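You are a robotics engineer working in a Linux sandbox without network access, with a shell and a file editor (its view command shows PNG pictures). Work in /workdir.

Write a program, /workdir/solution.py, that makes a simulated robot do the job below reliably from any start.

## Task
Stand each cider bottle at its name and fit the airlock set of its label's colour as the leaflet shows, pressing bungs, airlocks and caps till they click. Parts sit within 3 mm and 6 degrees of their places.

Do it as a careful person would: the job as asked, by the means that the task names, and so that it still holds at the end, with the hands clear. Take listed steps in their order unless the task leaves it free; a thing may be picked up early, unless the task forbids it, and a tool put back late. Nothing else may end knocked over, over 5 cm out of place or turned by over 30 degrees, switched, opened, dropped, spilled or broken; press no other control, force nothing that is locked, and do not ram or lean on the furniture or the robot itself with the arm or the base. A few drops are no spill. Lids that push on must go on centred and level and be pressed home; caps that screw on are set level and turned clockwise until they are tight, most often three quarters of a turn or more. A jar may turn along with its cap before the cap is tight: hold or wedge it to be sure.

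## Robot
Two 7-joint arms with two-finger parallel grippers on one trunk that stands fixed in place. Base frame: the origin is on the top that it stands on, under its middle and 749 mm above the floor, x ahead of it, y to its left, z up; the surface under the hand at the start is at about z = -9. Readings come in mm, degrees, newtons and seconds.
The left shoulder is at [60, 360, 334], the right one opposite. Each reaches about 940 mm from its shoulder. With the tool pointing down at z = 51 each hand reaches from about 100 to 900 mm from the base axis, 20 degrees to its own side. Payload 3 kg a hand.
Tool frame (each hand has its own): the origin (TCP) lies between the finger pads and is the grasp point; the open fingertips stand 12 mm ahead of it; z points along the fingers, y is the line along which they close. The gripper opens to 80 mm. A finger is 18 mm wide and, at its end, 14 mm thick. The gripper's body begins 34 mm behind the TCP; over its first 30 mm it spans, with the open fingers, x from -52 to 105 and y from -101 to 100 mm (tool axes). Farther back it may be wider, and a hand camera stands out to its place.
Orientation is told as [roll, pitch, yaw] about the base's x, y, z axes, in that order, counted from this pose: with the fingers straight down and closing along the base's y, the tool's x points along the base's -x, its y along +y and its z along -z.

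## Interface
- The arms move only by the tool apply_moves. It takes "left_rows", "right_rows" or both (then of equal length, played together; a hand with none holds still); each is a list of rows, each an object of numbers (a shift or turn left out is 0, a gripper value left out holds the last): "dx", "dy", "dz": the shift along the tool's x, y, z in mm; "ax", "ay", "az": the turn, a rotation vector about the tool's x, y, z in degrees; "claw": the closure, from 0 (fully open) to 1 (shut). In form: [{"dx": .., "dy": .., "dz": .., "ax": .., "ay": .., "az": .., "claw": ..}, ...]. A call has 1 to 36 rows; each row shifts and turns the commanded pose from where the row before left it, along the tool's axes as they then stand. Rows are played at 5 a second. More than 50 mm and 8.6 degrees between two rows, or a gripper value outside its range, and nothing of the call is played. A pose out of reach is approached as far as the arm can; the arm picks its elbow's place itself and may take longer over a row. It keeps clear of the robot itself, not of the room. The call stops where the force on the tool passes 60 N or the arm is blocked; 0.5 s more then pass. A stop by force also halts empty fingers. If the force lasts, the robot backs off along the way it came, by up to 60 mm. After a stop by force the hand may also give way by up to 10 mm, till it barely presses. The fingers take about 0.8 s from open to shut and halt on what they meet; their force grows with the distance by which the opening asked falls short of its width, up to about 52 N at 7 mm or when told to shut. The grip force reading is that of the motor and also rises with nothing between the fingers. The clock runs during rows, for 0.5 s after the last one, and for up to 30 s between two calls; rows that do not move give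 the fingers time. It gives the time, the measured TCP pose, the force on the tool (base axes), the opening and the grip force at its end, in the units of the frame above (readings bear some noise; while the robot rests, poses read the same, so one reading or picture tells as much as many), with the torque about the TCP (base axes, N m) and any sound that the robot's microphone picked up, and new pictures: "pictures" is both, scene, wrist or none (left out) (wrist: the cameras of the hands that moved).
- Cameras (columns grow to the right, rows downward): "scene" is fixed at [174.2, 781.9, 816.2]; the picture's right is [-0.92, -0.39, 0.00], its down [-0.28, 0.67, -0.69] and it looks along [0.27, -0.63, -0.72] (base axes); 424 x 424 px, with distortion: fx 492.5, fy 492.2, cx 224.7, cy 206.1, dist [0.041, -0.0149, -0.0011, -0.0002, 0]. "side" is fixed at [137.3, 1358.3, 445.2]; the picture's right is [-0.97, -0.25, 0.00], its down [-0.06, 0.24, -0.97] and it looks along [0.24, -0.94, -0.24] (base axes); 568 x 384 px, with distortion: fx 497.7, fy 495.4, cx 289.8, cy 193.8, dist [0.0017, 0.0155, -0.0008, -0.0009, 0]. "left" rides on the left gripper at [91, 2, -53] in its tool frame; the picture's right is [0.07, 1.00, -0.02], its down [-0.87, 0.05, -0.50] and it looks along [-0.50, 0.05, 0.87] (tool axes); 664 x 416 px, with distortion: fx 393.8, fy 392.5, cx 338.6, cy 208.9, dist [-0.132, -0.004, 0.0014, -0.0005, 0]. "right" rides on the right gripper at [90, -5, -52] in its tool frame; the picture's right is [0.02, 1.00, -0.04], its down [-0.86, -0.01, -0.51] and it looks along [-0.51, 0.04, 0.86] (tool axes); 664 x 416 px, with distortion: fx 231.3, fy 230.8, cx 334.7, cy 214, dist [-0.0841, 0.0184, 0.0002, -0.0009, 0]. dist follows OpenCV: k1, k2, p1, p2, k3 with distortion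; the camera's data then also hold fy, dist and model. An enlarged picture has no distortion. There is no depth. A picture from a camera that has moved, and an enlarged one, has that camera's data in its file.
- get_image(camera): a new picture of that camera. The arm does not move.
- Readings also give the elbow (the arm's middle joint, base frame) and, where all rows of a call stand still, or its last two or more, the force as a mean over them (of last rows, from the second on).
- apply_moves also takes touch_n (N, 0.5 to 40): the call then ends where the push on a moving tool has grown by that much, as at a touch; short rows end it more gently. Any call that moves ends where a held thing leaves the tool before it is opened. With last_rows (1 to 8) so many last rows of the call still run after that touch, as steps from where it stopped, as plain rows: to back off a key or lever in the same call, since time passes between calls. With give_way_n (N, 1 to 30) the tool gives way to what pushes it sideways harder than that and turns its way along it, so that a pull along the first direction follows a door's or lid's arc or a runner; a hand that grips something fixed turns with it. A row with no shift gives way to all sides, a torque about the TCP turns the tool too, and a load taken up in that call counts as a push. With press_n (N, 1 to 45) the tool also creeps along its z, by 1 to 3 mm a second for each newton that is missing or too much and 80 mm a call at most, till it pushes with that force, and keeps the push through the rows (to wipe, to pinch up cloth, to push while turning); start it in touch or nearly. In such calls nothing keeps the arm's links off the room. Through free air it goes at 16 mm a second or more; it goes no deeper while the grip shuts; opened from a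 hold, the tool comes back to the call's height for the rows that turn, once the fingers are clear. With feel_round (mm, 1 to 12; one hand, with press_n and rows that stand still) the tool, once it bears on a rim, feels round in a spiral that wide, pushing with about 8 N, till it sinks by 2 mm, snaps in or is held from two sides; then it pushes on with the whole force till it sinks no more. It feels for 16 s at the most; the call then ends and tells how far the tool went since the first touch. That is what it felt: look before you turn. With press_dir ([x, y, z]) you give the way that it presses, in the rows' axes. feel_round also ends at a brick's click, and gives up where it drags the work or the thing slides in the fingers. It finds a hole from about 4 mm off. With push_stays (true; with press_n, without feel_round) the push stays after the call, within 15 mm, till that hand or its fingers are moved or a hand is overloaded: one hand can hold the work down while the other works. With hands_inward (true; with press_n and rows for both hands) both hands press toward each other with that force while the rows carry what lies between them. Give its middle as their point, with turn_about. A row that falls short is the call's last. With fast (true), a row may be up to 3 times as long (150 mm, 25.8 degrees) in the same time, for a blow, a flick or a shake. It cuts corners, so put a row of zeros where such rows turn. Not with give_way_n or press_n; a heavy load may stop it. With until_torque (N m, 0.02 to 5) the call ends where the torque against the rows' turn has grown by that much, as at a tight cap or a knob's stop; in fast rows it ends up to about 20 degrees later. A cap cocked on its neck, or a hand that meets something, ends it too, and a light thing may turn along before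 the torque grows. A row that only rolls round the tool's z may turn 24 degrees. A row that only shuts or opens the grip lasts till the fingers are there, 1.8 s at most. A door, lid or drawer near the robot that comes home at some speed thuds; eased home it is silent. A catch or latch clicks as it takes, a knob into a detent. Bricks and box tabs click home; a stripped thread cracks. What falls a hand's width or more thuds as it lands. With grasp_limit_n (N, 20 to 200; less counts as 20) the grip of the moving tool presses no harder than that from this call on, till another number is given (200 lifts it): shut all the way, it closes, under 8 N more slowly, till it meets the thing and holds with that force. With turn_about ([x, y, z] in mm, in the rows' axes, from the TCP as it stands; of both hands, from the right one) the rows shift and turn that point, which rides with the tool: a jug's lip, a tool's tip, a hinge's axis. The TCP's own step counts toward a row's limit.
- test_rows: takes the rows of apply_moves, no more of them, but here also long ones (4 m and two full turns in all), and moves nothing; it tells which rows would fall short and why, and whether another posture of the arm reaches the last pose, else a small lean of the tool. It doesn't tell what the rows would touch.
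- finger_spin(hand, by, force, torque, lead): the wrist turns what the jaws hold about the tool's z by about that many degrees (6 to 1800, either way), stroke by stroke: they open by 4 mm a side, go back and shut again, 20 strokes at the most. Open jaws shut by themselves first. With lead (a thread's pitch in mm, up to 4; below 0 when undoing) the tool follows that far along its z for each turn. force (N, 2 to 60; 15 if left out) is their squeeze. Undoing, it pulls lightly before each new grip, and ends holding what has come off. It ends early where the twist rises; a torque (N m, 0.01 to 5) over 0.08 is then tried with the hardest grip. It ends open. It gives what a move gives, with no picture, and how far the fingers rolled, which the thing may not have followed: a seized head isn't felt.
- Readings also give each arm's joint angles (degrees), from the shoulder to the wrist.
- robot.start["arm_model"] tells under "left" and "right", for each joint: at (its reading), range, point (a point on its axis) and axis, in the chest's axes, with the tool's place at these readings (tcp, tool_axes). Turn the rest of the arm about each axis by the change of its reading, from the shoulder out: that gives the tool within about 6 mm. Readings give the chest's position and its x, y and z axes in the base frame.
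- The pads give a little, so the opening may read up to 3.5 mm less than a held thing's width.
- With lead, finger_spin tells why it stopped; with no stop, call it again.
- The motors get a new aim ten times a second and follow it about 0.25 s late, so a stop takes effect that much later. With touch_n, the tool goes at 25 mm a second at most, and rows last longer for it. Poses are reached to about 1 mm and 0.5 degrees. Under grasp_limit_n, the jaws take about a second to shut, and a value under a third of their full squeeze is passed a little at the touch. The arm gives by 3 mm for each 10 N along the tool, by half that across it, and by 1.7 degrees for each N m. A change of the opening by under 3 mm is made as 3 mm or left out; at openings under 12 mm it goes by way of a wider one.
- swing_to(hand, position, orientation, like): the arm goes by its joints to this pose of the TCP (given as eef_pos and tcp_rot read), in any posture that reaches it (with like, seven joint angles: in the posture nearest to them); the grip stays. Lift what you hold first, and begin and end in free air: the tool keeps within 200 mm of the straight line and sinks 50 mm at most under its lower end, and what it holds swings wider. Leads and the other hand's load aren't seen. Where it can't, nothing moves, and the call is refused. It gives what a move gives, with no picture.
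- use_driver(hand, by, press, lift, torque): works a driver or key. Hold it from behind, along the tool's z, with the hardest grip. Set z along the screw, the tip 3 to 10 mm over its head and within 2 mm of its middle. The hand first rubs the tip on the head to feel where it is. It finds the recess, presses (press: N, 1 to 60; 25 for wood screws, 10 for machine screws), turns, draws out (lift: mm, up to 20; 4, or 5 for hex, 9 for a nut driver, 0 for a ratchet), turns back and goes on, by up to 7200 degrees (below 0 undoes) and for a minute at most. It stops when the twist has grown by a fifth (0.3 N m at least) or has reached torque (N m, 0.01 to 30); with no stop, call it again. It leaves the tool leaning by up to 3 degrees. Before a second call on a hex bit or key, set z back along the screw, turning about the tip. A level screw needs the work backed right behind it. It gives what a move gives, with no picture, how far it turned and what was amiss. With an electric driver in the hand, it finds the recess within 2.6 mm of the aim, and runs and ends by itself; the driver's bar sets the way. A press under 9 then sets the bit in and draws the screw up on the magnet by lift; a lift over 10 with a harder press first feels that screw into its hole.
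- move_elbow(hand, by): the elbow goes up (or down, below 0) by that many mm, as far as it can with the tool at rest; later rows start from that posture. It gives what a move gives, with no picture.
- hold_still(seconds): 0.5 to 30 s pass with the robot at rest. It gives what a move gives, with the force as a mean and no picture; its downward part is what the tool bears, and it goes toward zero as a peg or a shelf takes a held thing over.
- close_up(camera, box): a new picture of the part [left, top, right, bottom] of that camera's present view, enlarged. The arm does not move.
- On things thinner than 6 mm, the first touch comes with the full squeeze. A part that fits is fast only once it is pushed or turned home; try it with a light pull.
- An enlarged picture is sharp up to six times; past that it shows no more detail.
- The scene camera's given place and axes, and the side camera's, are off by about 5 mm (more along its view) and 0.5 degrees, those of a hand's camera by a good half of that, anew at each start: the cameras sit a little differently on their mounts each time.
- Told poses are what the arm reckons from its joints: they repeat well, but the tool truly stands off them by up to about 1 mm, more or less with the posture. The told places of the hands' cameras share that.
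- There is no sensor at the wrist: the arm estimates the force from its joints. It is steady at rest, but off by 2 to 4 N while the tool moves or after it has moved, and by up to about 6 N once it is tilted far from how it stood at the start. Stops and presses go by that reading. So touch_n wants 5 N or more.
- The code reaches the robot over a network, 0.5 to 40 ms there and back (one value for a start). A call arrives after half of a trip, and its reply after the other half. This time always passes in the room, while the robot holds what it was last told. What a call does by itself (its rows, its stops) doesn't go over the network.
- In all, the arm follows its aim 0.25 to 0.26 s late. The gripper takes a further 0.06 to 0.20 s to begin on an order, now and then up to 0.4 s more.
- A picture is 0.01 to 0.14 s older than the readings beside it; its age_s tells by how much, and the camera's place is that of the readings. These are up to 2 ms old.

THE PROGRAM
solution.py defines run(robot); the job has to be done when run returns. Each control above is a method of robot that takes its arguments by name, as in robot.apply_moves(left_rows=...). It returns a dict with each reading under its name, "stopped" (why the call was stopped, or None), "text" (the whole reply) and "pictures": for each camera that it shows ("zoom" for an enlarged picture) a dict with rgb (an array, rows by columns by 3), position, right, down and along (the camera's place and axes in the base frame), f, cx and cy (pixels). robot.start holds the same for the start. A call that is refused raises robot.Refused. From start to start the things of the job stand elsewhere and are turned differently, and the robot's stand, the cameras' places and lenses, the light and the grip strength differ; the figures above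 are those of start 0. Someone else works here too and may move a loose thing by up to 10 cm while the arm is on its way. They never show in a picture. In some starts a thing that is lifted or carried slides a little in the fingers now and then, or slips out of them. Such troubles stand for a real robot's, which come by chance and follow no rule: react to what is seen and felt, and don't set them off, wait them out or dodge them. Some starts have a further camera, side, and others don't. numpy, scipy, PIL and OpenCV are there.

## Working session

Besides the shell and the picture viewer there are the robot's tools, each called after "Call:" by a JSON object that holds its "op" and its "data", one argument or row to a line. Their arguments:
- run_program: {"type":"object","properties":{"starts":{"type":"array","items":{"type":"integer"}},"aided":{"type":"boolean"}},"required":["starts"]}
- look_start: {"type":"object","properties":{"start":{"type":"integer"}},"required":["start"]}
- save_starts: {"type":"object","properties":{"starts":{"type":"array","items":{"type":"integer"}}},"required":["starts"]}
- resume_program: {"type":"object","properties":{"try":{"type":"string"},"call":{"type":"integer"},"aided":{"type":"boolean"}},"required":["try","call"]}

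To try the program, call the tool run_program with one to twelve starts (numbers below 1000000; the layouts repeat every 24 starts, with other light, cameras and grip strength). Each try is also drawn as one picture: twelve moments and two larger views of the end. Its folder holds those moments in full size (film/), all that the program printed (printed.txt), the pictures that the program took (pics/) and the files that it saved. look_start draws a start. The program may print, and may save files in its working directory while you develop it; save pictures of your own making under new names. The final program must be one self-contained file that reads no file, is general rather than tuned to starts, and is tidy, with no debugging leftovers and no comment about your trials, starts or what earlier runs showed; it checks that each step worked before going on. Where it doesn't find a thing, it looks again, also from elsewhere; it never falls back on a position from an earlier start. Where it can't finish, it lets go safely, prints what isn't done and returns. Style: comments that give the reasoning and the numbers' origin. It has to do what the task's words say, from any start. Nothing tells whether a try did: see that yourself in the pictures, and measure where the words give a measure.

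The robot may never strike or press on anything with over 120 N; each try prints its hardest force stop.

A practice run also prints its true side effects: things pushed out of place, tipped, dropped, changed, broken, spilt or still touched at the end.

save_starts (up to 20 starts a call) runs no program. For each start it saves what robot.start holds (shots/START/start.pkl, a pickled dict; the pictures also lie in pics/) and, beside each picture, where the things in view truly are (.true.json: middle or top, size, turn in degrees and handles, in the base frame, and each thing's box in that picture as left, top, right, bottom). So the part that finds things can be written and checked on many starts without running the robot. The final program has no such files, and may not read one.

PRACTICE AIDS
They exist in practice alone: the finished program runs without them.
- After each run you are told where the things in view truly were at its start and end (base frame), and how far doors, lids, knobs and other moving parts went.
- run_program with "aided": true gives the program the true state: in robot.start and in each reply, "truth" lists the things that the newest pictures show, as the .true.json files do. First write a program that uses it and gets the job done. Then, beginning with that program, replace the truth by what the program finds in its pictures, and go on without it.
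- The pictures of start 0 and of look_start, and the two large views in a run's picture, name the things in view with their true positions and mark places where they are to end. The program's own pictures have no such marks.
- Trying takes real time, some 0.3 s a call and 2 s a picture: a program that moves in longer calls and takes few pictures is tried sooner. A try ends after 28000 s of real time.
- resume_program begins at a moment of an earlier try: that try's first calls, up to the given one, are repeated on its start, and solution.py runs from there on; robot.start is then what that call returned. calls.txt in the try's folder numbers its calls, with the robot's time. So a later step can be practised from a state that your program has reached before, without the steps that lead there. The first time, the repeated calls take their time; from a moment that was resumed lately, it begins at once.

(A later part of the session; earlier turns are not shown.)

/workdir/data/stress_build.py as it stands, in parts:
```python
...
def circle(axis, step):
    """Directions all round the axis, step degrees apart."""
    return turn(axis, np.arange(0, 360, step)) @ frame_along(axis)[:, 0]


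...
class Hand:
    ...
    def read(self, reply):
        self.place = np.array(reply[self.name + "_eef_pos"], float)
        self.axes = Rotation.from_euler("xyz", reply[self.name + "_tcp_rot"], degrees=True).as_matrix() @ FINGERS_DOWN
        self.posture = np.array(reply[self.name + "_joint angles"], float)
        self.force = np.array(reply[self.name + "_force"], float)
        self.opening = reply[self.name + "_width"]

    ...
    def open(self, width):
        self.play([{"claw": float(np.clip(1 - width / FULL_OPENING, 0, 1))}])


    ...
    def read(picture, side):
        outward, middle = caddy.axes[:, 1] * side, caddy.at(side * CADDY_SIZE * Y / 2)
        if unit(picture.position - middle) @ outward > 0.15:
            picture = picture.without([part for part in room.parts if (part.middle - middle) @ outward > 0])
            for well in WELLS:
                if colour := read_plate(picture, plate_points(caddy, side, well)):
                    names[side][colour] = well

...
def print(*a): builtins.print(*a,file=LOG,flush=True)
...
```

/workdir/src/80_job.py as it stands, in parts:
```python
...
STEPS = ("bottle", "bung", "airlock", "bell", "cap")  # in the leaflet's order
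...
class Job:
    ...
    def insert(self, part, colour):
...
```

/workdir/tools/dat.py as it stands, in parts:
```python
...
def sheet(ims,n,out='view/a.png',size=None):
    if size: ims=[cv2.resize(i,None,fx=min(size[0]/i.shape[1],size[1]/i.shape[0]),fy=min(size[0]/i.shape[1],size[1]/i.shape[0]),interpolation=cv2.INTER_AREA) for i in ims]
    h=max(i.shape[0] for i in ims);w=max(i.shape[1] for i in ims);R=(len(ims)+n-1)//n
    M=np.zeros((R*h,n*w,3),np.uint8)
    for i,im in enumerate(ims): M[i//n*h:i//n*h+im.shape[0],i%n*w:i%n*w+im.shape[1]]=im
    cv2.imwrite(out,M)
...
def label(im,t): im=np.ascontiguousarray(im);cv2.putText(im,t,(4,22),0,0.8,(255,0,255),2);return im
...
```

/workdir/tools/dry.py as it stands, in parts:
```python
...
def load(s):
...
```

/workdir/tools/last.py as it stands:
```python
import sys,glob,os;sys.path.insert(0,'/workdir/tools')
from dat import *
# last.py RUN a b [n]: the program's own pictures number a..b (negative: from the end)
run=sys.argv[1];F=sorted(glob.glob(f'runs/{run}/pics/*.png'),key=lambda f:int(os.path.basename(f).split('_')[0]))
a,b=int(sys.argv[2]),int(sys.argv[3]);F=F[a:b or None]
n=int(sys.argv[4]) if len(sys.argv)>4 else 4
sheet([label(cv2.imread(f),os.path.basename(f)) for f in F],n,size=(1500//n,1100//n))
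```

View /workdir/view/a.png

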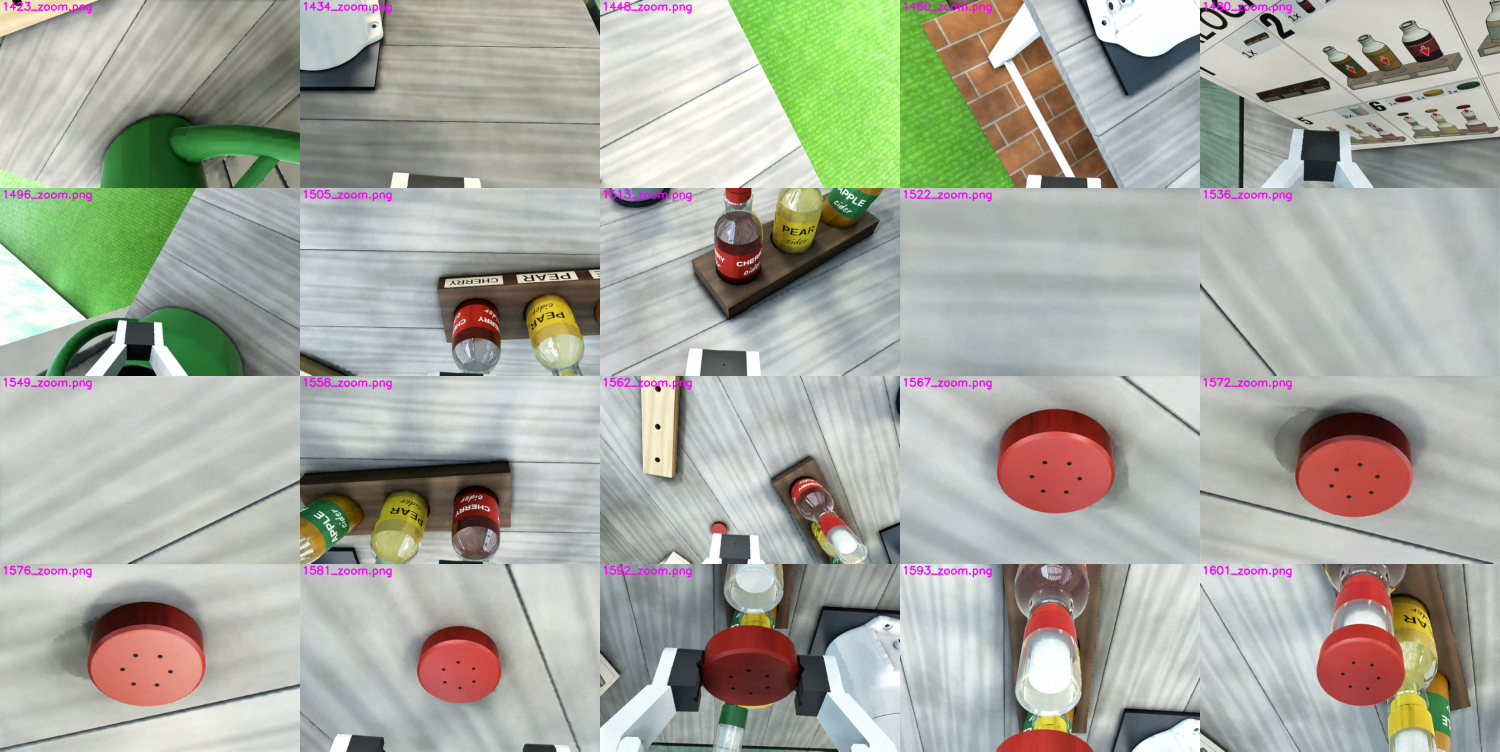

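```bash
cd /workdir; cat runs/044_start6022/pics/1558_zoom.json; echo; cat > tools/seeat.py <<'E'
import sys,glob,os,json;sys.path.insert(0,'/workdir/tools')
from dat import *
# seeat.py RUN first x y z0 z1: the program's pictures that have this upright line in view, with the line drawn
run=sys.argv[1];first=int(sys.argv[2]);x,y,z0,z1=map(float,sys.argv[3:7])
F=sorted(glob.glob(f'runs/{run}/pics/*.png'),key=lambda f:int(os.path.basename(f).split('_')[0]))
C=[l.split() for l in open(f'runs/{run}/calls.txt')];P=[c for c in C if c[-1] in('close_up','get_image')];P=[None]*(len(F)-len(P))+P
ims=[]
for f,c in list(zip(F,P))[first:]:
    j=json.load(open(f[:-4]+'.json'));im=cv2.imread(f)
    p=np.array([(x,y,z) for z in np.linspace(z0,z1,12)])-j['position'];d=p@j['along']
    u=np.stack([p@j['right']/d*j['f']+j['cx'],p@j['down']/d*j['f']+j['cy']],1)
    ok=(d>0)&(u>0).all(1)&(u<im.shape[1::-1]).all(1)
    if ok.sum()>=4:
        for q in u[ok]: cv2.circle(im,tuple(int(v) for v in q),4,(255,0,255),-1)
        ims.append(label(im,os.path.basename(f)[:-9]+' call '+c[0]))
print(len(ims));sheet(ims[:20],5,size=(300,200))
E
python3 tools/seeat.py 044_start6022 116 264 243 20 215
```

```text
{"position": [518.6, 54.9, 323.0], "right": [0.0018, -0.9999, -0.0101], "down": [-0.8109, -0.0074, 0.5852], "along": [-0.5852, 0.0071, -0.8108], "f": 634.4, "cx": 386.7, "cy": 252.8, "age_s": 0.05}
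7
```

View /workdir/view/a.png

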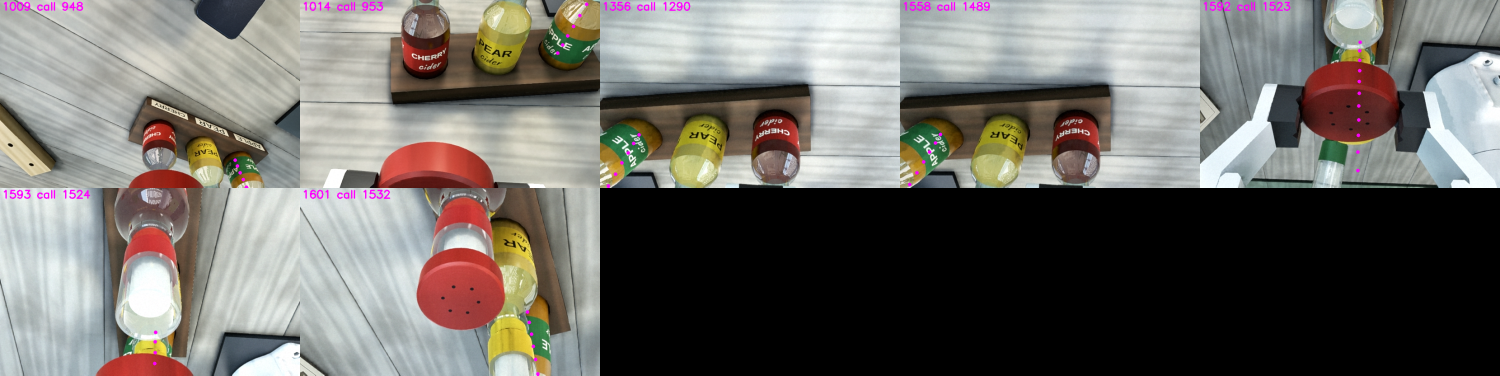

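```bash
cd /workdir; python3 - <<'E'
import glob,os,json,numpy as np,cv2
run='044_start6022'
F=sorted(glob.glob(f'runs/{run}/pics/*.png'),key=lambda f:int(os.path.basename(f).split('_')[0]))
C=[l.split() for l in open(f'runs/{run}/calls.txt')];P=[c for c in C if c[-1] in('close_up','get_image')];P=[None]*(len(F)-len(P))+P
last=0
for f,c in list(zip(F,P))[121:165]:
    j=json.load(open(f[:-4]+'.json'));n=int(c[0])
    between=''.join(x[-1][0] for x in C[last:n-1]) if last else ''
    print(os.path.basename(f)[:-9],n,c[1],np.round(j['position']).astype(int),np.round(j['along'],1),between);last=n
E
grep -n "def look_from" -A22 solution.py
```

```text
1004 943 1169.9 [332  27 377] [-0.3  0.2 -0.9] 
1009 948 1175.8 [ 63 -72 333] [ 0.5  0.3 -0.8] hssh
1014 953 1181.6 [526  53 333] [-0.6  0.  -0.8] sssh
1020 959 1187.2 [355  13 140] [ 0.5  0.5 -0.7] ssssh
1026 965 1193.0 [442 220 162] [ 0.1 -0.6 -0.8] ssssh
1034 973 1200.4 [598  56 140] [-0.7  0.2 -0.7] ssssssh
1039 978 1206.4 [494 177 332] [-0.5 -0.3 -0.8] sssh
1042 981 1209.5 [312 138 382] [ 0.2 -0.3 -0.9] sh
1047 986 1215.0 [316 -64 139] [ 0.5 -0.4 -0.7] sssh
1050 989 1218.3 [400 -16 140] [ 0.1 -0.7 -0.7] sh
1054 993 1223.7 [ 569 -211  324] [-0.4  0.1 -0.9] ssh
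1058 996 1229.2 [ 345 -125  332] [-0.5  0.3 -0.8] sh
1068 1006 1242.3 [ 99 168 163] [ 0.5  0.2 -0.8] ssssssssh
1080 1018 1254.9 [244 413 293] [-0.1 -0.6 -0.8] ssssssssssh
1088 1026 1263.2 [180  58 325] [ 0.1  0.4 -0.9] ssssssh
1092 1030 1268.0 [106  88 325] [ 0.3  0.3 -0.9] ssh
1100 1038 1276.0 [375 240 228] [-0.5 -0.2 -0.8] ssssssh
1108 1046 1284.3 [196  36 325] [ 0.1  0.4 -0.9] ssssssh
1116 1053 1293.1 [547 261 382] [-0.4  0.  -0.9] sssssh
1124 1061 1302.4 [  6  45 333] [ 0.3  0.5 -0.8] ssssssh
1130 1067 1310.8 [ 548 -260  382] [-0.4 -0.  -0.9] ssssh
1133 1070 1314.0 [ 379 -261  332] [-0.6 -0.  -0.8] sh
1138 1075 1321.0 [572 137 382] [ 0.2 -0.3 -0.9] sssh
1142 1079 1325.9 [472 -66 252] [ 0.7 -0.2 -0.7] ssh
1148 1085 1331.9 [669  98 253] [ 0.1 -0.7 -0.7] ssssh
1167 1104 1353.2 [ 689 -301  314] [ 0.1  0.4 -0.9] sssssssssssssssssh
1176 1112 1361.5 [531  50 323] [ 0.3  0.5 -0.8] ssssssh
1191 1127 1381.1 [610 169 254] [ 0.7  0.  -0.7] sssssssssssssh
1205 1141 1397.5 [390 645 298] [-0.  -0.4 -0.9] ssssssssssssh
1216 1152 1409.3 [526 -44 332] [ 0.3 -0.5 -0.8] sssssssssh
1227 1163 1419.0 [378 520 332] [-0.6  0.  -0.8] sssssssssh
1242 1177 1433.7 [ 469 -384  383] [-0.2 -0.3 -0.9] ssssssssssssh
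1253 1188 1448.0 [  54 -655  370] [ 0.2  0.3 -0.9] sssssssssh
1269 1204 1465.3 [649 279 324] [-0.   0.6 -0.8] ssssssssssssssh
1287 1222 1491.6 [655 622 139] [ 0.7 -0.2 -0.7] ssssssssssssssssh
1293 1228 1498.6 [756 771 196] [ 0.1 -0.7 -0.7] ssssh
1304 1238 1513.4 [ 572 -388  371] [ 0.2 -0.3 -0.9] ssssssssh
1314 1248 1523.8 [ 37  50 323] [ 0.6 -0.  -0.8] hsssssssh
1321 1255 1530.4 [486 -70 323] [-0.5  0.3 -0.8] sssssh
1332 1266 1541.8 [ 32 141 169] [ 0.4 -0.  -0.9] sssssssssh
1340 1274 1552.5 [213 183 152] [-0.5 -0.2 -0.8] ssssssh
1347 1281 1559.5 [216  59 131] [-0.5  0.5 -0.7] sssssh
1356 1290 1569.3 [519  55 323] [-0.6  0.  -0.8] sssssssh
1360 1294 1574.8 [ 315 -134  371] [ 0.2  0.3 -0.9] ssh
1423:def look_from(hands, target, ways, skip=(), dislike=0.0):
1424-    """Aim a camera at the target from the easiest of these offsets with a free line of sight; gives the hand."""
1425-    rolls = (-90, 0, 90, 180)
1426-    sight = hands[0].room.gaps(target + np.linspace(0.15, 1, 15)[:, None] * ways[:, None], 0.0, skip).min(1)
1427-    dislike = np.repeat(dislike + np.maximum(30 - sight, 0) / 3, len(rolls))
1428-    poses = {hand: hand.viewpoints(target, target + ways, rolls) for hand in hands}
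1429-    for hand in sorted(hands, key=lambda hand: np.min(hand.reach(*poses[hand])[1] + dislike) + hand.is_parked):
1430-        try:
1431-            hand.other.park()
1432-            hand.go(*poses[hand], dislike)
1433-        except Trouble:
1434-            continue
1435-        hand.rest()
1436-        return hand
1437-    raise Trouble("no camera can be brought to look there")
1438-
1439-
1440-CIDERS = {"green": "APPLE", "yellow": "PEAR", "red": "CHERRY"}  # what the label of each colour says
1441-WELLS = (0, -1, 1)
1442-# Width and height of each name on the caddy's plates, whose middles lie 14.4 mm under its top edge.
1443-LETTERING = {"APPLE": (68, 14.4), "PEAR": (64, 16.8), "CHERRY": (68, 12)}
1444-PLATE_PIXEL = 0.4
1445-
```

```bash
cd /workdir; cmp solution.py data/final_v3.py && echo saved; cat > dev/peek.py <<'E'
def run(robot):
    r = robot.start
    for h in ("left", "right"):
        print(h, r[h + "_eef_pos"], r[h + "_tcp_rot"], r[h + "_joint angles"], r[h + "_force"], r[h + "_width"])
    print(r.get("stopped"), r.get("heard"))
    raise SystemExit
E
cp dev/peek.py solution.py
```

```text
saved
```

Call:
{"op": "resume_program", "data": {
  "try": "044_start6022",
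  "call": 1018,
  "aided": true
}}

```text
start 6022: the program ran to its end; ended at 1255 s after 0 calls; force stops 0; side effects: al cherry cap is still touched; picture: runs/045_start6022/film.png
truly, at the start (base frame, mm): bottle caddy middle [271.0, 147.0, 6.0], turned -86.0 degrees; apple cider bottle middle [409.0, 420.0, 63.0], turned -39.0 degrees; airlock bell middle [363.0, -30.0, 7.0], turned 19.0 degrees; pear cider bottle middle [438.0, 251.0, 63.0], turned -100.0 degrees; airlock bell middle [159.0, 58.0, 7.0], turned -46.0 degrees; cherry cider bottle middle [318.0, 363.0, 63.0], turned -89.0 degrees; airlock bell middle [205.0, -45.0, 7.0], turned 53.0 degrees; green bung middle [365.0, 208.0, 3.0], turned 143.0 degrees; green airlock middle [550.0, -247.0, 7.0], turned -136.0 degrees; green airlock cap middle [352.0, -301.0, -3.0], turned -165.0 degrees; yellow bung middle [148.0, -145.0, 3.0], turned -119.0 degrees; yellow airlock middle [413.0, 97.0, 7.0], turned -51.0 degrees; yellow airlock cap middle [265.0, -151.0, -3.0], turned 37.0 degrees; red bung middle [231.0, 326.0, 3.0], turned -84.0 degrees; red airlock middle [521.0, -35.0, 7.0], turned 86.0 degrees; red airlock cap middle [284.0, -302.0, -3.0], turned 27.0 degrees
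truly, at the end (base frame, mm): bottle caddy middle [271.0, 148.0, 6.0], turned -86.0 degrees; apple cider bottle middle [273.0, 259.0, 75.0], turned 22.0 degrees; airlock bell middle [289.0, 291.0, 180.0], turned 76.0 degrees; pear cider bottle middle [271.0, 149.0, 70.0], turned -180.0 degrees; airlock bell middle [277.0, 55.0, 182.0], turned 70.0 degrees; cherry cider bottle middle [278.0, 53.0, 70.0], turned -19.0 degrees; airlock bell middle [272.0, 148.0, 182.0], turned 173.0 degrees; green bung middle [284.0, 278.0, 142.0], turned 126.0 degrees; green airlock middle [288.0, 287.0, 172.0], turned 8.0 degrees; green airlock cap middle [294.0, 297.0, 207.0], turned 165.0 degrees; yellow bung middle [271.0, 149.0, 141.0], turned -159.0 degrees; yellow airlock middle [271.0, 149.0, 172.0], turned 22.0 degrees; yellow airlock cap middle [271.0, 149.0, 210.0], turned 36.0 degrees; red bung middle [278.0, 53.0, 141.0], turned 153.0 degrees; red airlock middle [278.0, 53.0, 172.0], turned -9.0 degrees; red airlock cap middle [278.0, 351.0, 212.0], turned -148.0 degrees
left [277.8, 357.1, 220.8] [-36.8, 25.3, -32.2] [-14.5, -20.7, 4.3, 158.3, 13.2, 84.9, -41.0] [-0.1, -0.6, 0.9] 36.6
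right [270.0, -724.0, 463.2] [-0.1, 0.0, -60.0] [-47.8, -25.7, -9.9, 125.2, -4.4, 80.2, 4.1] [-0.2, -0.2, 1.1] 0.0
None None
```

Call:
{"op": "resume_program", "data": {
  "try": "044_start6022",
  "call": 1006,
  "aided": true
}}

```text
start 6022: the program ran to its end; ended at 1242 s after 0 calls; force stops 0; side effects: al cherry cap is still touched; picture: runs/046_start6022/film.png
truly, at the start (base frame, mm): bottle caddy middle [271.0, 147.0, 6.0], turned -86.0 degrees; apple cider bottle middle [409.0, 420.0, 63.0], turned -39.0 degrees; airlock bell middle [363.0, -30.0, 7.0], turned 19.0 degrees; pear cider bottle middle [438.0, 251.0, 63.0], turned -100.0 degrees; airlock bell middle [159.0, 58.0, 7.0], turned -46.0 degrees; cherry cider bottle middle [318.0, 363.0, 63.0], turned -89.0 degrees; airlock bell middle [205.0, -45.0, 7.0], turned 53.0 degrees; green bung middle [365.0, 208.0, 3.0], turned 143.0 degrees; green airlock middle [550.0, -247.0, 7.0], turned -136.0 degrees; green airlock cap middle [352.0, -301.0, -3.0], turned -165.0 degrees; yellow bung middle [148.0, -145.0, 3.0], turned -119.0 degrees; yellow airlock middle [413.0, 97.0, 7.0], turned -51.0 degrees; yellow airlock cap middle [265.0, -151.0, -3.0], turned 37.0 degrees; red bung middle [231.0, 326.0, 3.0], turned -84.0 degrees; red airlock middle [521.0, -35.0, 7.0], turned 86.0 degrees; red airlock cap middle [284.0, -302.0, -3.0], turned 27.0 degrees
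truly, at the end (base frame, mm): bottle caddy middle [271.0, 148.0, 6.0], turned -86.0 degrees; apple cider bottle middle [264.0, 244.0, 70.0], turned 21.0 degrees; airlock bell middle [262.0, 245.0, 182.0], turned 73.0 degrees; pear cider bottle middle [271.0, 149.0, 70.0], turned -180.0 degrees; airlock bell middle [277.0, 55.0, 182.0], turned 70.0 degrees; cherry cider bottle middle [278.0, 53.0, 70.0], turned -19.0 degrees; airlock bell middle [272.0, 148.0, 182.0], turned 173.0 degrees; green bung middle [264.0, 244.0, 141.0], turned 122.0 degrees; green airlock middle [264.0, 244.0, 172.0], turned 7.0 degrees; green airlock cap middle [264.0, 244.0, 210.0], turned 164.0 degrees; yellow bung middle [271.0, 149.0, 141.0], turned -159.0 degrees; yellow airlock middle [271.0, 149.0, 172.0], turned 22.0 degrees; yellow airlock cap middle [271.0, 149.0, 210.0], turned 36.0 degrees; red bung middle [278.0, 53.0, 141.0], turned 153.0 degrees; red airlock middle [278.0, 53.0, 172.0], turned -9.0 degrees; red airlock cap middle [167.0, 147.0, 84.0], turned 163.0 degrees
left [161.4, 144.3, 92.4] [43.0, 27.4, -51.4] [76.0, 6.5, 5.3, 157.3, -28.6, 63.7, 43.3] [0.6, -1.3, 1.7] 36.6
right [270.0, -724.0, 463.2] [-0.1, 0.0, -60.0] [-47.8, -25.7, -9.9, 125.2, -4.4, 80.2, 4.0] [-0.4, 0.0, 0.9] 0.0
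None None
```

Call:
{"op": "resume_program", "data": {
  "try": "044_start6022",
  "call": 1015,
  "aided": true
}}

```text
start 6022: the program ran to its end; ended at 1253 s after 0 calls; force stops 0; side effects: al cherry cap is still touched; picture: runs/047_start6022/film.png
truly, at the start (base frame, mm): bottle caddy middle [271.0, 147.0, 6.0], turned -86.0 degrees; apple cider bottle middle [409.0, 420.0, 63.0], turned -39.0 degrees; airlock bell middle [363.0, -30.0, 7.0], turned 19.0 degrees; pear cider bottle middle [438.0, 251.0, 63.0], turned -100.0 degrees; airlock bell middle [159.0, 58.0, 7.0], turned -46.0 degrees; cherry cider bottle middle [318.0, 363.0, 63.0], turned -89.0 degrees; airlock bell middle [205.0, -45.0, 7.0], turned 53.0 degrees; green bung middle [365.0, 208.0, 3.0], turned 143.0 degrees; green airlock middle [550.0, -247.0, 7.0], turned -136.0 degrees; green airlock cap middle [352.0, -301.0, -3.0], turned -165.0 degrees; yellow bung middle [148.0, -145.0, 3.0], turned -119.0 degrees; yellow airlock middle [413.0, 97.0, 7.0], turned -51.0 degrees; yellow airlock cap middle [265.0, -151.0, -3.0], turned 37.0 degrees; red bung middle [231.0, 326.0, 3.0], turned -84.0 degrees; red airlock middle [521.0, -35.0, 7.0], turned 86.0 degrees; red airlock cap middle [284.0, -302.0, -3.0], turned 27.0 degrees
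truly, at the end (base frame, mm): bottle caddy middle [271.0, 148.0, 6.0], turned -86.0 degrees; apple cider bottle middle [273.0, 259.0, 75.0], turned 22.0 degrees; airlock bell middle [289.0, 291.0, 180.0], turned 76.0 degrees; pear cider bottle middle [271.0, 149.0, 70.0], turned -180.0 degrees; airlock bell middle [277.0, 55.0, 182.0], turned 70.0 degrees; cherry cider bottle middle [278.0, 53.0, 70.0], turned -19.0 degrees; airlock bell middle [272.0, 148.0, 182.0], turned 173.0 degrees; green bung middle [284.0, 278.0, 142.0], turned 126.0 degrees; green airlock middle [288.0, 287.0, 172.0], turned 8.0 degrees; green airlock cap middle [294.0, 297.0, 207.0], turned 165.0 degrees; yellow bung middle [271.0, 149.0, 141.0], turned -159.0 degrees; yellow airlock middle [271.0, 149.0, 172.0], turned 22.0 degrees; yellow airlock cap middle [271.0, 149.0, 210.0], turned 36.0 degrees; red bung middle [278.0, 53.0, 141.0], turned 153.0 degrees; red airlock middle [278.0, 53.0, 172.0], turned -9.0 degrees; red airlock cap middle [276.0, 343.0, 213.0], turned -150.0 degrees
left [276.6, 348.2, 222.2] [-35.0, 27.2, -33.6] [-10.2, -21.1, 3.2, 158.4, 11.9, 85.1, -38.1] [1.1, -0.7, 0.3] 36.6
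right [270.2, -723.8, 463.3] [0.0, 0.0, -60.0] [-47.8, -25.7, -9.9, 125.2, -4.4, 80.2, 4.1] [-0.3, -0.1, 1.2] 0.0
None None
```

Call:
{"op": "resume_program", "data": {
  "try": "044_start6022",
  "call": 1012,
  "aided": true
}}

```text
start 6022: the program ran to its end; ended at 1250 s after 0 calls; force stops 0; side effects: al cherry cap is still touched; picture: runs/048_start6022/film.png
truly, at the start (base frame, mm): bottle caddy middle [271.0, 147.0, 6.0], turned -86.0 degrees; apple cider bottle middle [409.0, 420.0, 63.0], turned -39.0 degrees; airlock bell middle [363.0, -30.0, 7.0], turned 19.0 degrees; pear cider bottle middle [438.0, 251.0, 63.0], turned -100.0 degrees; airlock bell middle [159.0, 58.0, 7.0], turned -46.0 degrees; cherry cider bottle middle [318.0, 363.0, 63.0], turned -89.0 degrees; airlock bell middle [205.0, -45.0, 7.0], turned 53.0 degrees; green bung middle [365.0, 208.0, 3.0], turned 143.0 degrees; green airlock middle [550.0, -247.0, 7.0], turned -136.0 degrees; green airlock cap middle [352.0, -301.0, -3.0], turned -165.0 degrees; yellow bung middle [148.0, -145.0, 3.0], turned -119.0 degrees; yellow airlock middle [413.0, 97.0, 7.0], turned -51.0 degrees; yellow airlock cap middle [265.0, -151.0, -3.0], turned 37.0 degrees; red bung middle [231.0, 326.0, 3.0], turned -84.0 degrees; red airlock middle [521.0, -35.0, 7.0], turned 86.0 degrees; red airlock cap middle [284.0, -302.0, -3.0], turned 27.0 degrees
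truly, at the end (base frame, mm): bottle caddy middle [271.0, 148.0, 6.0], turned -86.0 degrees; apple cider bottle middle [264.0, 244.0, 70.0], turned 21.0 degrees; airlock bell middle [262.0, 245.0, 182.0], turned 73.0 degrees; pear cider bottle middle [271.0, 149.0, 70.0], turned -180.0 degrees; airlock bell middle [277.0, 55.0, 182.0], turned 70.0 degrees; cherry cider bottle middle [278.0, 53.0, 70.0], turned -19.0 degrees; airlock bell middle [272.0, 148.0, 182.0], turned 173.0 degrees; green bung middle [264.0, 244.0, 141.0], turned 122.0 degrees; green airlock middle [264.0, 244.0, 172.0], turned 7.0 degrees; green airlock cap middle [264.0, 244.0, 210.0], turned 164.0 degrees; yellow bung middle [271.0, 149.0, 141.0], turned -159.0 degrees; yellow airlock middle [271.0, 149.0, 172.0], turned 22.0 degrees; yellow airlock cap middle [271.0, 149.0, 210.0], turned 36.0 degrees; red bung middle [278.0, 53.0, 141.0], turned 153.0 degrees; red airlock middle [278.0, 53.0, 172.0], turned -9.0 degrees; red airlock cap middle [245.0, 255.0, 232.0], turned -164.0 degrees
left [246.9, 253.6, 242.6] [-2.4, 43.2, -43.3] [27.1, -22.6, 6.6, 155.9, -2.7, 89.5, -9.0] [0.5, -2.0, 2.3] 36.6
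right [270.1, -723.9, 463.3] [0.0, 0.0, -60.0] [-47.8, -25.7, -9.9, 125.2, -4.4, 80.2, 4.1] [-0.4, 0.0, 0.8] 0.0
None None
```

```bash
cd /workdir; grep -n "HAND_BODY" -B3 -A32 src/20_arm.py | sed -n 1,60p; grep -n "def gaps" -A16 src/45_room.py; grep -n "def things" -B1 -A6 src/45_room.py; ls shots | head -30 | tr '\n' ' '
```

```text
7-
8-# Rows of x, y, z, radius in the tool's frame. The robot's data give only a box round the gripper,
9-# too coarse for work between bottles, so its outline was measured in pictures from the side.
10:HAND_BODY = np.array(
11-    [(x, y, -45, 11.5) for x in (-9, 9) for y in np.linspace(-91, 91, 13)]  # the slim lower edge
12-    + [(0, y, -72, 32) for y in np.linspace(-76, 76, 7)]
13-    + [(-41, y, z, 15) for y in (-12, 12) for z in (-54, -75)]  # the block opposite the camera
14-    + [(95, 0, -64, 24), (62, 0, -82, 16)]  # the camera and its stalk
15-    + [(0, 0, -135, 48), (0, 68, -115, 34), (68, 0, -115, 34)],  # the flange and its lug
16-    float)
17-
18-
19-def hand_spheres(opening):
20-    """Centres and radii of the spheres that cover the hand at this opening; fingers come first."""
21-    finger = [(x, opening / 2 + y, z, r) for y, z, r, xs in (
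22-        (3.5, 8.5, 3.5, (-5.5, 5.5)), (10.5, 8.5, 3.5, (-5.5, 5.5)), (7.5, 0, 7.5, (-2.5, 2.5)),
23-        (13, -13, 8, (-2.5, 2.5)), (17, -26, 10, (-2, 2))) for x in xs]
24:    rows = np.vstack([finger, np.array(finger) * (1, -1, 1, 1), HAND_BODY])
25-    return rows[:, :3], rows[:, 3]
26-
27-
28-FINGER_SPHERES = 20
29-
30-
31-def stand_solids():
32-    """The parts of the robot that never move: the mast, and both arms' plates and feet.
33-
34-    The feet are given the 20 to 30 mm more that the robot's own guard keeps the hands from them.
35-    """
36-    solids = [Cylinder(np.array([0.0, 0, -20]), UP, 58, 100),
37-              Box(np.array([-15.0, 0, 95]), np.eye(3), np.array([98.0, 30, 22])),
38-              Cylinder(np.array([0.0, 0, 100]), unit(np.array([-0.23, 0, 1])), 26, 900)]
39-    for y in (-360.0, 360.0):
40-        solids += [Box(np.array([30, y, -10]), np.eye(3), np.array([130.0, 98, 11])),
41-                   Cylinder(np.array([60, y, 0]), UP, 92, 290),
42-                   Cylinder(np.array([-10, y, 0]), UP, 100, 150)]
43-    return solids
44-
45-
46-def two_turns(a, b, start, end, branch):
47-    """Angles with turn(a, first) turn(b, second) start = end, for axes at right angles."""
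48-    on_a, on_b = end @ a, start @ b
49-    rest = np.sum(start * start, -1) - on_a ** 2 - on_b ** 2
50-    side = branch * np.sqrt(np.where(rest >= 0, rest, np.nan))
51-    middle = on_a[:, None] * a + on_b[:, None] * b + side[:, None] * np.cross(a, b)
52-    return angle_about(a, middle, end), angle_about(b, start, middle)
53-
54-
55-class Arm:
56-    """One arm's kinematics, from robot.start["arm_model"]. Postures are rows of seven angles."""
124:    def gaps(self, centres, radii, skip=()):
125-        solids = self.stand + self.unseen + [s for thing in self.things if thing not in skip for s in thing.solids()]
126-        gap = gaps(solids, centres, radii)
127-        if self.clutter is not None:
128-            cells = np.moveaxis((centres - self.LOW) / self.CELL - 0.5, -1, 0)
129-            distance = ndimage.map_coordinates(self.clutter, cells, order=1, mode="nearest")
130-            gap = np.minimum(gap, distance + np.minimum(distance, self.trim) - radii)
131-        return gap
132-
64-    @property
65:    def things(self):
66-        resting = [part for part in self.parts if part.state in ("loose", "fitted")]
67-        return resting + [block for block in (self.caddy, self.rack) if block]
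68-
69-    @property
70-    def held(self):
71-        return next((part for part in self.parts if part.state == "held"), None)
0 1 10 11 12 13 14 15 16 17 18 19 2 20 21 22 23 3 5 6 7 8 9 
```

```bash
cd /workdir; python3 tools/last.py 044_start6013 -8 0 4; tail -75 runs/044_start6013/calls.txt | awk '{printf "%s %s %s; ", $1,$2,substr($4,1,2)}'; echo; sed -n '922,940p' runs/044_start6022/calls.txt | awk '{printf "%s %s %s; ", $1,$2,substr($4,1,2)}'
```

```text
983 1183.5 cl; 984 1185.6 ap; 985 1187.5 ap; 986 1188.5 ap; 987 1190.0 ap; 988 1191.5 sw; 989 1192.9 sw; 990 1194.8 sw; 991 1196.8 sw; 992 1198.3 sw; 993 1199.1 ap; 994 1200.5 sw; 995 1202.6 sw; 996 1204.0 sw; 997 1206.0 sw; 998 1207.2 sw; 999 1208.2 sw; 1000 1209.2 ho; 1001 1209.2 cl; 1002 1212.1 ap; 1003 1214.2 ap; 1004 1214.9 ap; 1005 1215.7 ap; 1006 1216.4 ap; 1007 1217.2 ap; 1008 1217.9 ap; 1009 1219.5 ap; 1010 1221.7 sw; 1011 1223.6 sw; 1012 1225.0 sw; 1013 1226.5 sw; 1014 1228.6 sw; 1015 1230.8 sw; 1016 1231.6 ap; 1017 1233.3 sw; 1018 1234.4 sw; 1019 1235.3 sw; 1020 1236.5 sw; 1021 1237.4 sw; 1022 1238.5 sw; 1023 1239.4 sw; 1024 1240.4 sw; 1025 1241.5 sw; 1026 1242.5 sw; 1027 1243.4 sw; 1028 1244.4 ho; 1029 1244.5 cl; 1030 1245.3 ap; 1031 1247.9 ap; 1032 1249.5 ap; 1033 1251.0 ap; 1034 1252.3 sw; 1035 1253.4 sw; 1036 1254.5 sw; 1037 1255.5 sw; 1038 1256.6 sw; 1039 1257.6 ho; 1040 1257.7 cl; 1041 1257.7 cl; 1042 1259.9 ap; 1043 1262.0 ap; 1044 1262.9 ap; 1045 1264.5 ap; 1046 1267.7 ap; 1047 1268.5 sw; 1048 1269.5 ho; 1049 1269.6 cl; 1050 1271.7 ap; 1051 1273.8 ap; 1052 1275.3 ap; 1053 1276.5 sw; 1054 1278.1 sw; 1055 1279.8 sw; 1056 1281.4 sw; 1057 1282.2 sw; 
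922 1145.2 sw; 923 1147.5 sw; 924 1149.2 sw; 925 1150.0 sw; 926 1151.0 ho; 927 1151.0 cl; 928 1151.1 cl; 929 1153.2 ap; 930 1155.2 ap; 931 1156.1 ap; 932 1157.7 ap; 933 1159.7 ap; 934 1161.9 sw; 935 1163.5 sw; 936 1164.5 ho; 937 1164.5 cl; 938 1165.9 sw; 939 1166.9 ho; 940 1166.9 cl; 
```

View /workdir/view/a.png

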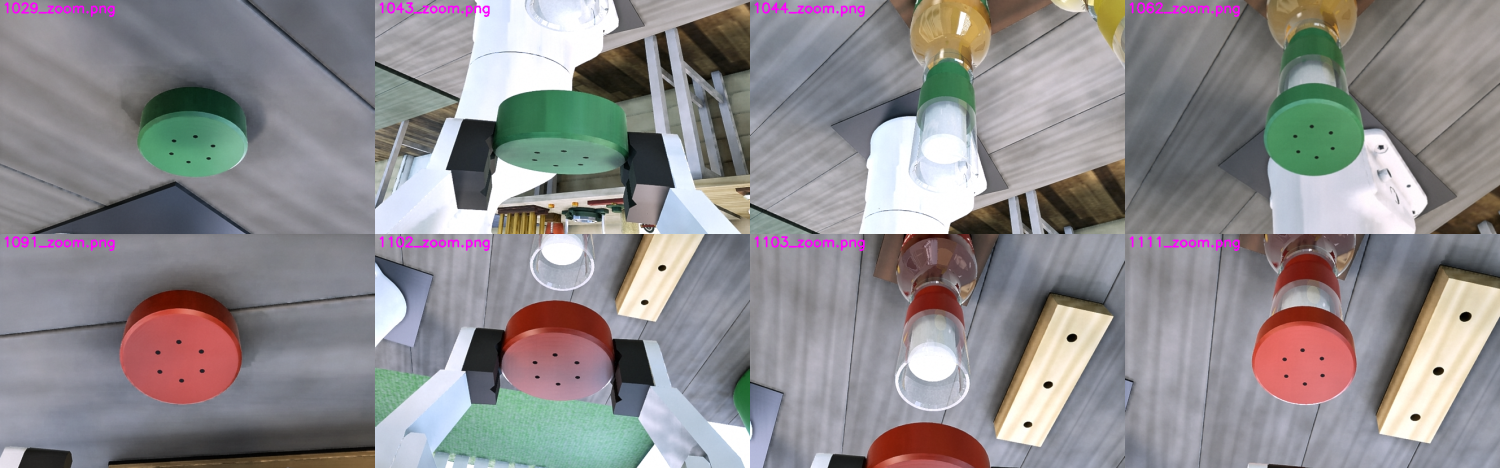

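```bash
cd /workdir; cat > solution.py <<'E'
import numpy as np
from scipy.spatial.transform import Rotation
def run(robot):
    r = robot.start
    h = min(("left", "right"), key=lambda h: r[h + "_eef_pos"][2])
    print([l for l in r["text"].splitlines() if "heard" in l or "snap" in l or "stopp" in l])
    def tell(tag, r):
        t = robot.get_image(camera=h)["truth"]
        print(tag, r[h + "_eef_pos"], r[h + "_force"], r[h + "_width"], r.get("heard"), [(x["name"], x["foot_top_z"], x["tilt"]) for x in t if x["name"].startswith("red airlock")])
    tell("start", r)
    R = Rotation.from_euler("xyz", r[h + "_tcp_rot"], degrees=True).as_matrix() @ np.diag([-1., 1, -1])
    up = R.T @ np.array([0, 0, 1.])
    def go(v, n, tag, **k):
        tell(tag, robot.apply_moves(**{h + "_rows": [dict(dx=v[0], dy=v[1], dz=v[2])] * n}, **k))
    go(5 * up, 1, "up")
    go(-2.5 * up, 2, "back")
    for i in range(6): go(-2 * up, 1, "down")
    go(8 * up, 4, "up")
E
```

```text
(no output)
```

Call:
{"op": "resume_program", "data": {
  "try": "044_start6013",
  "call": 1051,
  "aided": true
}}

```text
start 6013: the program ran to its end; ended at 1282 s after 19 calls; force stops 0; side effects: none; picture: runs/049_start6013/film.png
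truly, at the start (base frame, mm): bottle caddy middle [206.0, 92.0, 14.0], turned -86.0 degrees; apple cider bottle middle [195.0, 409.0, 72.0], turned 77.0 degrees; airlock bell middle [349.0, 221.0, 15.0], turned -112.0 degrees; pear cider bottle middle [390.0, 336.0, 72.0], turned -109.0 degrees; airlock bell middle [352.0, -50.0, 15.0], turned -151.0 degrees; cherry cider bottle middle [282.0, 529.0, 72.0], turned -48.0 degrees; airlock bell middle [499.0, 155.0, 15.0], turned 179.0 degrees; green bung middle [375.0, 171.0, 11.0], turned 74.0 degrees; green airlock middle [472.0, -317.0, 14.0], turned -84.0 degrees; green airlock cap middle [189.0, -233.0, 4.0], turned 104.0 degrees; yellow bung middle [108.0, -71.0, 11.0], turned -172.0 degrees; yellow airlock middle [536.0, -15.0, 14.0], turned 110.0 degrees; yellow airlock cap middle [336.0, -253.0, 4.0], turned -15.0 degrees; red bung middle [195.0, -141.0, 11.0], turned 63.0 degrees; red airlock middle [442.0, -86.0, 47.0], turned 40.0 degrees; red airlock cap middle [367.0, -162.0, 4.0], turned -54.0 degrees
truly, at the end (base frame, mm): bottle caddy middle [254.0, 109.0, 14.0], turned -86.0 degrees; apple cider bottle middle [247.0, 206.0, 79.0], turned 107.0 degrees; airlock bell middle [262.0, 10.0, 194.0], turned -77.0 degrees; pear cider bottle middle [254.0, 109.0, 79.0], turned -159.0 degrees; airlock bell middle [247.0, 206.0, 194.0], turned 170.0 degrees; cherry cider bottle middle [262.0, 11.0, 79.0], turned -129.0 degrees; airlock bell middle [254.0, 109.0, 194.0], turned -51.0 degrees; green bung middle [247.0, 206.0, 152.0], turned 56.0 degrees; green airlock middle [247.0, 206.0, 184.0], turned 10.0 degrees; green airlock cap middle [247.0, 206.0, 222.0], turned 24.0 degrees; yellow bung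 middle [254.0, 109.0, 152.0], turned -148.0 degrees; yellow airlock middle [254.0, 109.0, 184.0], turned -9.0 degrees; yellow airlock cap middle [254.0, 109.0, 222.0], turned -55.0 degrees; red bung middle [262.0, 11.0, 152.0], turned 94.0 degrees; red airlock middle [262.0, 11.0, 184.0], turned -171.0 degrees; red airlock cap middle [262.0, 11.0, 224.0], turned -124.0 degrees
['heard: snap', "stopped in row 7 (left hand): the force on the tool changed by as much as was asked; the commanded pose now lies on the row's line, as far along as the tool got"]
start [263.0, 9.0, 241.8] [-0.5, -0.5, 2.6] 0.0 snap [('red airlock', [143.0, 225.0], 0), ('red airlock cap', [218.0, 229.0], 0)]
up [262.7, 10.0, 246.6] [-1.0, 0.8, 1.6] 0.0 None [('red airlock', [143.0, 225.0], 0), ('red airlock cap', [218.0, 229.0], 0)]
back [262.5, 10.2, 242.0] [-1.4, -0.1, 2.1] 0.0 None [('red airlock', [143.0, 225.0], 0), ('red airlock cap', [218.0, 229.0], 0)]
down [262.6, 10.0, 241.9] [-2.0, 0.2, 6.4] 0.0 None [('red airlock', [143.0, 225.0], 0), ('red airlock cap', [218.0, 229.0], 0)]
down [263.0, 9.3, 241.5] [-2.2, 2.0, 11.3] 0.0 None [('red airlock', [143.0, 225.0], 0), ('red airlock cap', [218.0, 230.0], 0)]
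down [263.1, 9.3, 241.4] [-2.7, 2.0, 15.6] 0.0 None [('red airlock', [143.0, 225.0], 0), ('red airlock cap', [218.0, 230.0], 0)]
down [263.4, 8.9, 241.4] [-2.9, 2.2, 19.7] 0.0 None [('red airlock', [143.0, 225.0], 0), ('red airlock cap', [218.0, 230.0], 0)]
down [263.9, 8.3, 241.4] [-4.2, 3.2, 24.7] 0.0 None [('red airlock', [143.0, 226.0], 1), ('red airlock cap', [218.0, 230.0], 1)]
down [264.1, 8.3, 241.4] [-4.1, 3.8, 27.9] 0.0 None [('red airlock', [143.0, 226.0], 1), ('red airlock cap', [218.0, 230.0], 1)]
up [262.3, 10.4, 261.1] [-1.2, -0.4, -0.8] 0.0 None [('red airlock', [143.0, 225.0], 0), ('red airlock cap', [218.0, 229.0], 0)]
```

```bash
cd /workdir; python3 - <<'E'
s=open('solution.py').read()
s=s[:s.index('    go(5 * up, 1, "up")')]+'''    for i in range(3): go(-2 * up, 4, "down")
    go(8 * up, 5, "up")
    r = robot.apply_moves(**{h + "_rows": [{"claw": 0.35}]})
    d = R.T @ (np.array([262, 11, 231.5]) - r[h + "_eef_pos"])
    go(d / 6, 6, "round")
    tell("grip", robot.apply_moves(**{h + "_rows": [{"claw": 1}]}, grasp_limit_n=20))
    for i in range(3): go(1.5 * up, 1, "pull")
    go(-1.5 * up, 3, "back")
    robot.apply_moves(**{h + "_rows": [{"claw": 0.35}]})
    go(8 * up, 5, "up")
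'''
open('solution.py','w').write(s)
E
```

```text
(no output)
```

Call:
{"op": "resume_program", "data": {
  "try": "044_start6013",
  "call": 1051,
  "aided": true
}}

```text
start 6013: the program ran to its end; ended at 1291 s after 25 calls; force stops 0; side effects: none; picture: runs/050_start6013/film.png
truly, at the start (base frame, mm): bottle caddy middle [206.0, 92.0, 14.0], turned -86.0 degrees; apple cider bottle middle [195.0, 409.0, 72.0], turned 77.0 degrees; airlock bell middle [349.0, 221.0, 15.0], turned -112.0 degrees; pear cider bottle middle [390.0, 336.0, 72.0], turned -109.0 degrees; airlock bell middle [352.0, -50.0, 15.0], turned -151.0 degrees; cherry cider bottle middle [282.0, 529.0, 72.0], turned -48.0 degrees; airlock bell middle [499.0, 155.0, 15.0], turned 179.0 degrees; green bung middle [375.0, 171.0, 11.0], turned 74.0 degrees; green airlock middle [472.0, -317.0, 14.0], turned -84.0 degrees; green airlock cap middle [189.0, -233.0, 4.0], turned 104.0 degrees; yellow bung middle [108.0, -71.0, 11.0], turned -172.0 degrees; yellow airlock middle [536.0, -15.0, 14.0], turned 110.0 degrees; yellow airlock cap middle [336.0, -253.0, 4.0], turned -15.0 degrees; red bung middle [195.0, -141.0, 11.0], turned 63.0 degrees; red airlock middle [442.0, -86.0, 47.0], turned 40.0 degrees; red airlock cap middle [367.0, -162.0, 4.0], turned -54.0 degrees
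truly, at the end (base frame, mm): bottle caddy middle [254.0, 109.0, 14.0], turned -86.0 degrees; apple cider bottle middle [247.0, 206.0, 79.0], turned 107.0 degrees; airlock bell middle [263.0, 11.0, 194.0], turned -77.0 degrees; pear cider bottle middle [254.0, 109.0, 79.0], turned -159.0 degrees; airlock bell middle [247.0, 206.0, 194.0], turned 170.0 degrees; cherry cider bottle middle [263.0, 11.0, 79.0], turned -129.0 degrees; airlock bell middle [254.0, 109.0, 194.0], turned -51.0 degrees; green bung middle [247.0, 206.0, 152.0], turned 56.0 degrees; green airlock middle [247.0, 206.0, 184.0], turned 10.0 degrees; green airlock cap middle [247.0, 206.0, 222.0], turned 24.0 degrees; yellow bung middle [254.0, 109.0, 152.0], turned -148.0 degrees; yellow airlock middle [254.0, 109.0, 184.0], turned -9.0 degrees; yellow airlock cap middle [254.0, 109.0, 222.0], turned -55.0 degrees; red bung middle [263.0, 11.0, 152.0], turned 93.0 degrees; red airlock middle [263.0, 11.0, 184.0], turned -171.0 degrees; red airlock cap middle [263.0, 12.0, 224.0], turned -124.0 degrees
['heard: snap', "stopped in row 7 (left hand): the force on the tool changed by as much as was asked; the commanded pose now lies on the row's line, as far along as the tool got"]
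start [263.0, 9.0, 241.8] [-0.5, -0.5, 2.6] 0.0 snap [('red airlock', [143.0, 225.0], 0), ('red airlock cap', [218.0, 229.0], 0)]
down [263.4, 8.5, 241.3] [-3.0, 0.6, 19.5] 0.0 None [('red airlock', [143.0, 225.0], 0), ('red airlock cap', [218.0, 229.0], 0)]
down [263.8, 7.0, 241.3] [-4.4, 3.2, 36.9] 0.0 None [('red airlock', [143.0, 225.0], 1), ('red airlock cap', [217.0, 230.0], 1)]
down [264.4, 6.3, 241.3] [-6.3, 3.1, 54.4] 0.0 None [('red airlock', [143.0, 226.0], 1), ('red airlock cap', [217.0, 230.0], 1)]
up [262.9, 10.4, 256.7] [0.3, 0.8, 0.3] 0.0 None [('red airlock', [143.0, 225.0], 0), ('red airlock cap', [218.0, 229.0], 0)]
round [262.2, 10.8, 231.3] [-0.3, -0.6, 2.4] 52.3 None [('red airlock', [143.0, 225.0], 0), ('red airlock cap', [218.0, 229.0], 0)]
grip [262.4, 10.9, 231.3] [0.3, -0.2, 2.5] 37.9 None [('red airlock', [143.0, 225.0], 0), ('red airlock cap', [218.0, 230.0], 0)]
pull [262.1, 11.2, 231.4] [0.5, -1.5, -3.1] 37.9 None [('red airlock', [143.0, 225.0], 0), ('red airlock cap', [218.0, 230.0], 0)]
pull [262.1, 11.3, 231.7] [0.8, -0.8, -6.3] 37.9 None [('red airlock', [143.0, 225.0], 0), ('red airlock cap', [218.0, 230.0], 0)]
pull [262.0, 11.5, 232.8] [-0.2, 0.3, -7.9] 37.9 None [('red airlock', [144.0, 227.0], 0), ('red airlock cap', [219.0, 231.0], 0)]
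back [262.6, 11.1, 231.6] [-0.4, 1.1, 1.5] 37.9 None [('red airlock', [143.0, 225.0], 0), ('red airlock cap', [218.0, 230.0], 0)]
up [261.3, 11.2, 271.6] [-1.2, -1.0, -1.1] 51.8 None [('red airlock', [143.0, 225.0], 0), ('red airlock cap', [218.0, 229.0], 0)]
```

```bash
cd /workdir; cat > dev/cling.py <<'E'
import numpy as np, cv2
from scipy.spatial.transform import Rotation
def run(robot):
    r = robot.start
    h = min(("left", "right"), key=lambda h: r[h + "_eef_pos"][2])
    n = [0]
    def tell(tag, r):
        z = robot.close_up(camera=h, box=[170, 150, 500, 416]); t = z["truth"]
        cv2.imwrite(f"c{n[0]:02d}_{tag}.png", z["pictures"]["zoom"]["rgb"][:, :, ::-1]); n[0] += 1
        print(tag, r[h + "_eef_pos"], r[h + "_force"], r[h + "_width"], r[h + "_grip_force"], r.get("heard"), [(x["centre"], x["tilt"]) for x in t if x["name"].startswith("red airlock")])
    tell("start", r); print(r[h + "_tcp_rot"])
    R = Rotation.from_euler("xyz", r[h + "_tcp_rot"], degrees=True).as_matrix() @ np.diag([-1., 1, -1])
    up = R.T @ np.array([0, 0, 1.])
    def go(v, n, tag, **k):
        tell(tag, robot.apply_moves(**{h + "_rows": [dict(dx=v[0], dy=v[1], dz=v[2])] * n}, **k))
    def claw(w): tell("claw", robot.apply_moves(**{h + "_rows": [{"claw": 1 - w / 80}]}))
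    #STEPS
    claw(49)
    for i in range(4): go(-3 * up, 1, "down")
    go(10 * up, 3, "up")
    go(10 * up, 3, "up")
E
cp dev/cling.py solution.py
```

```text
(no output)
```

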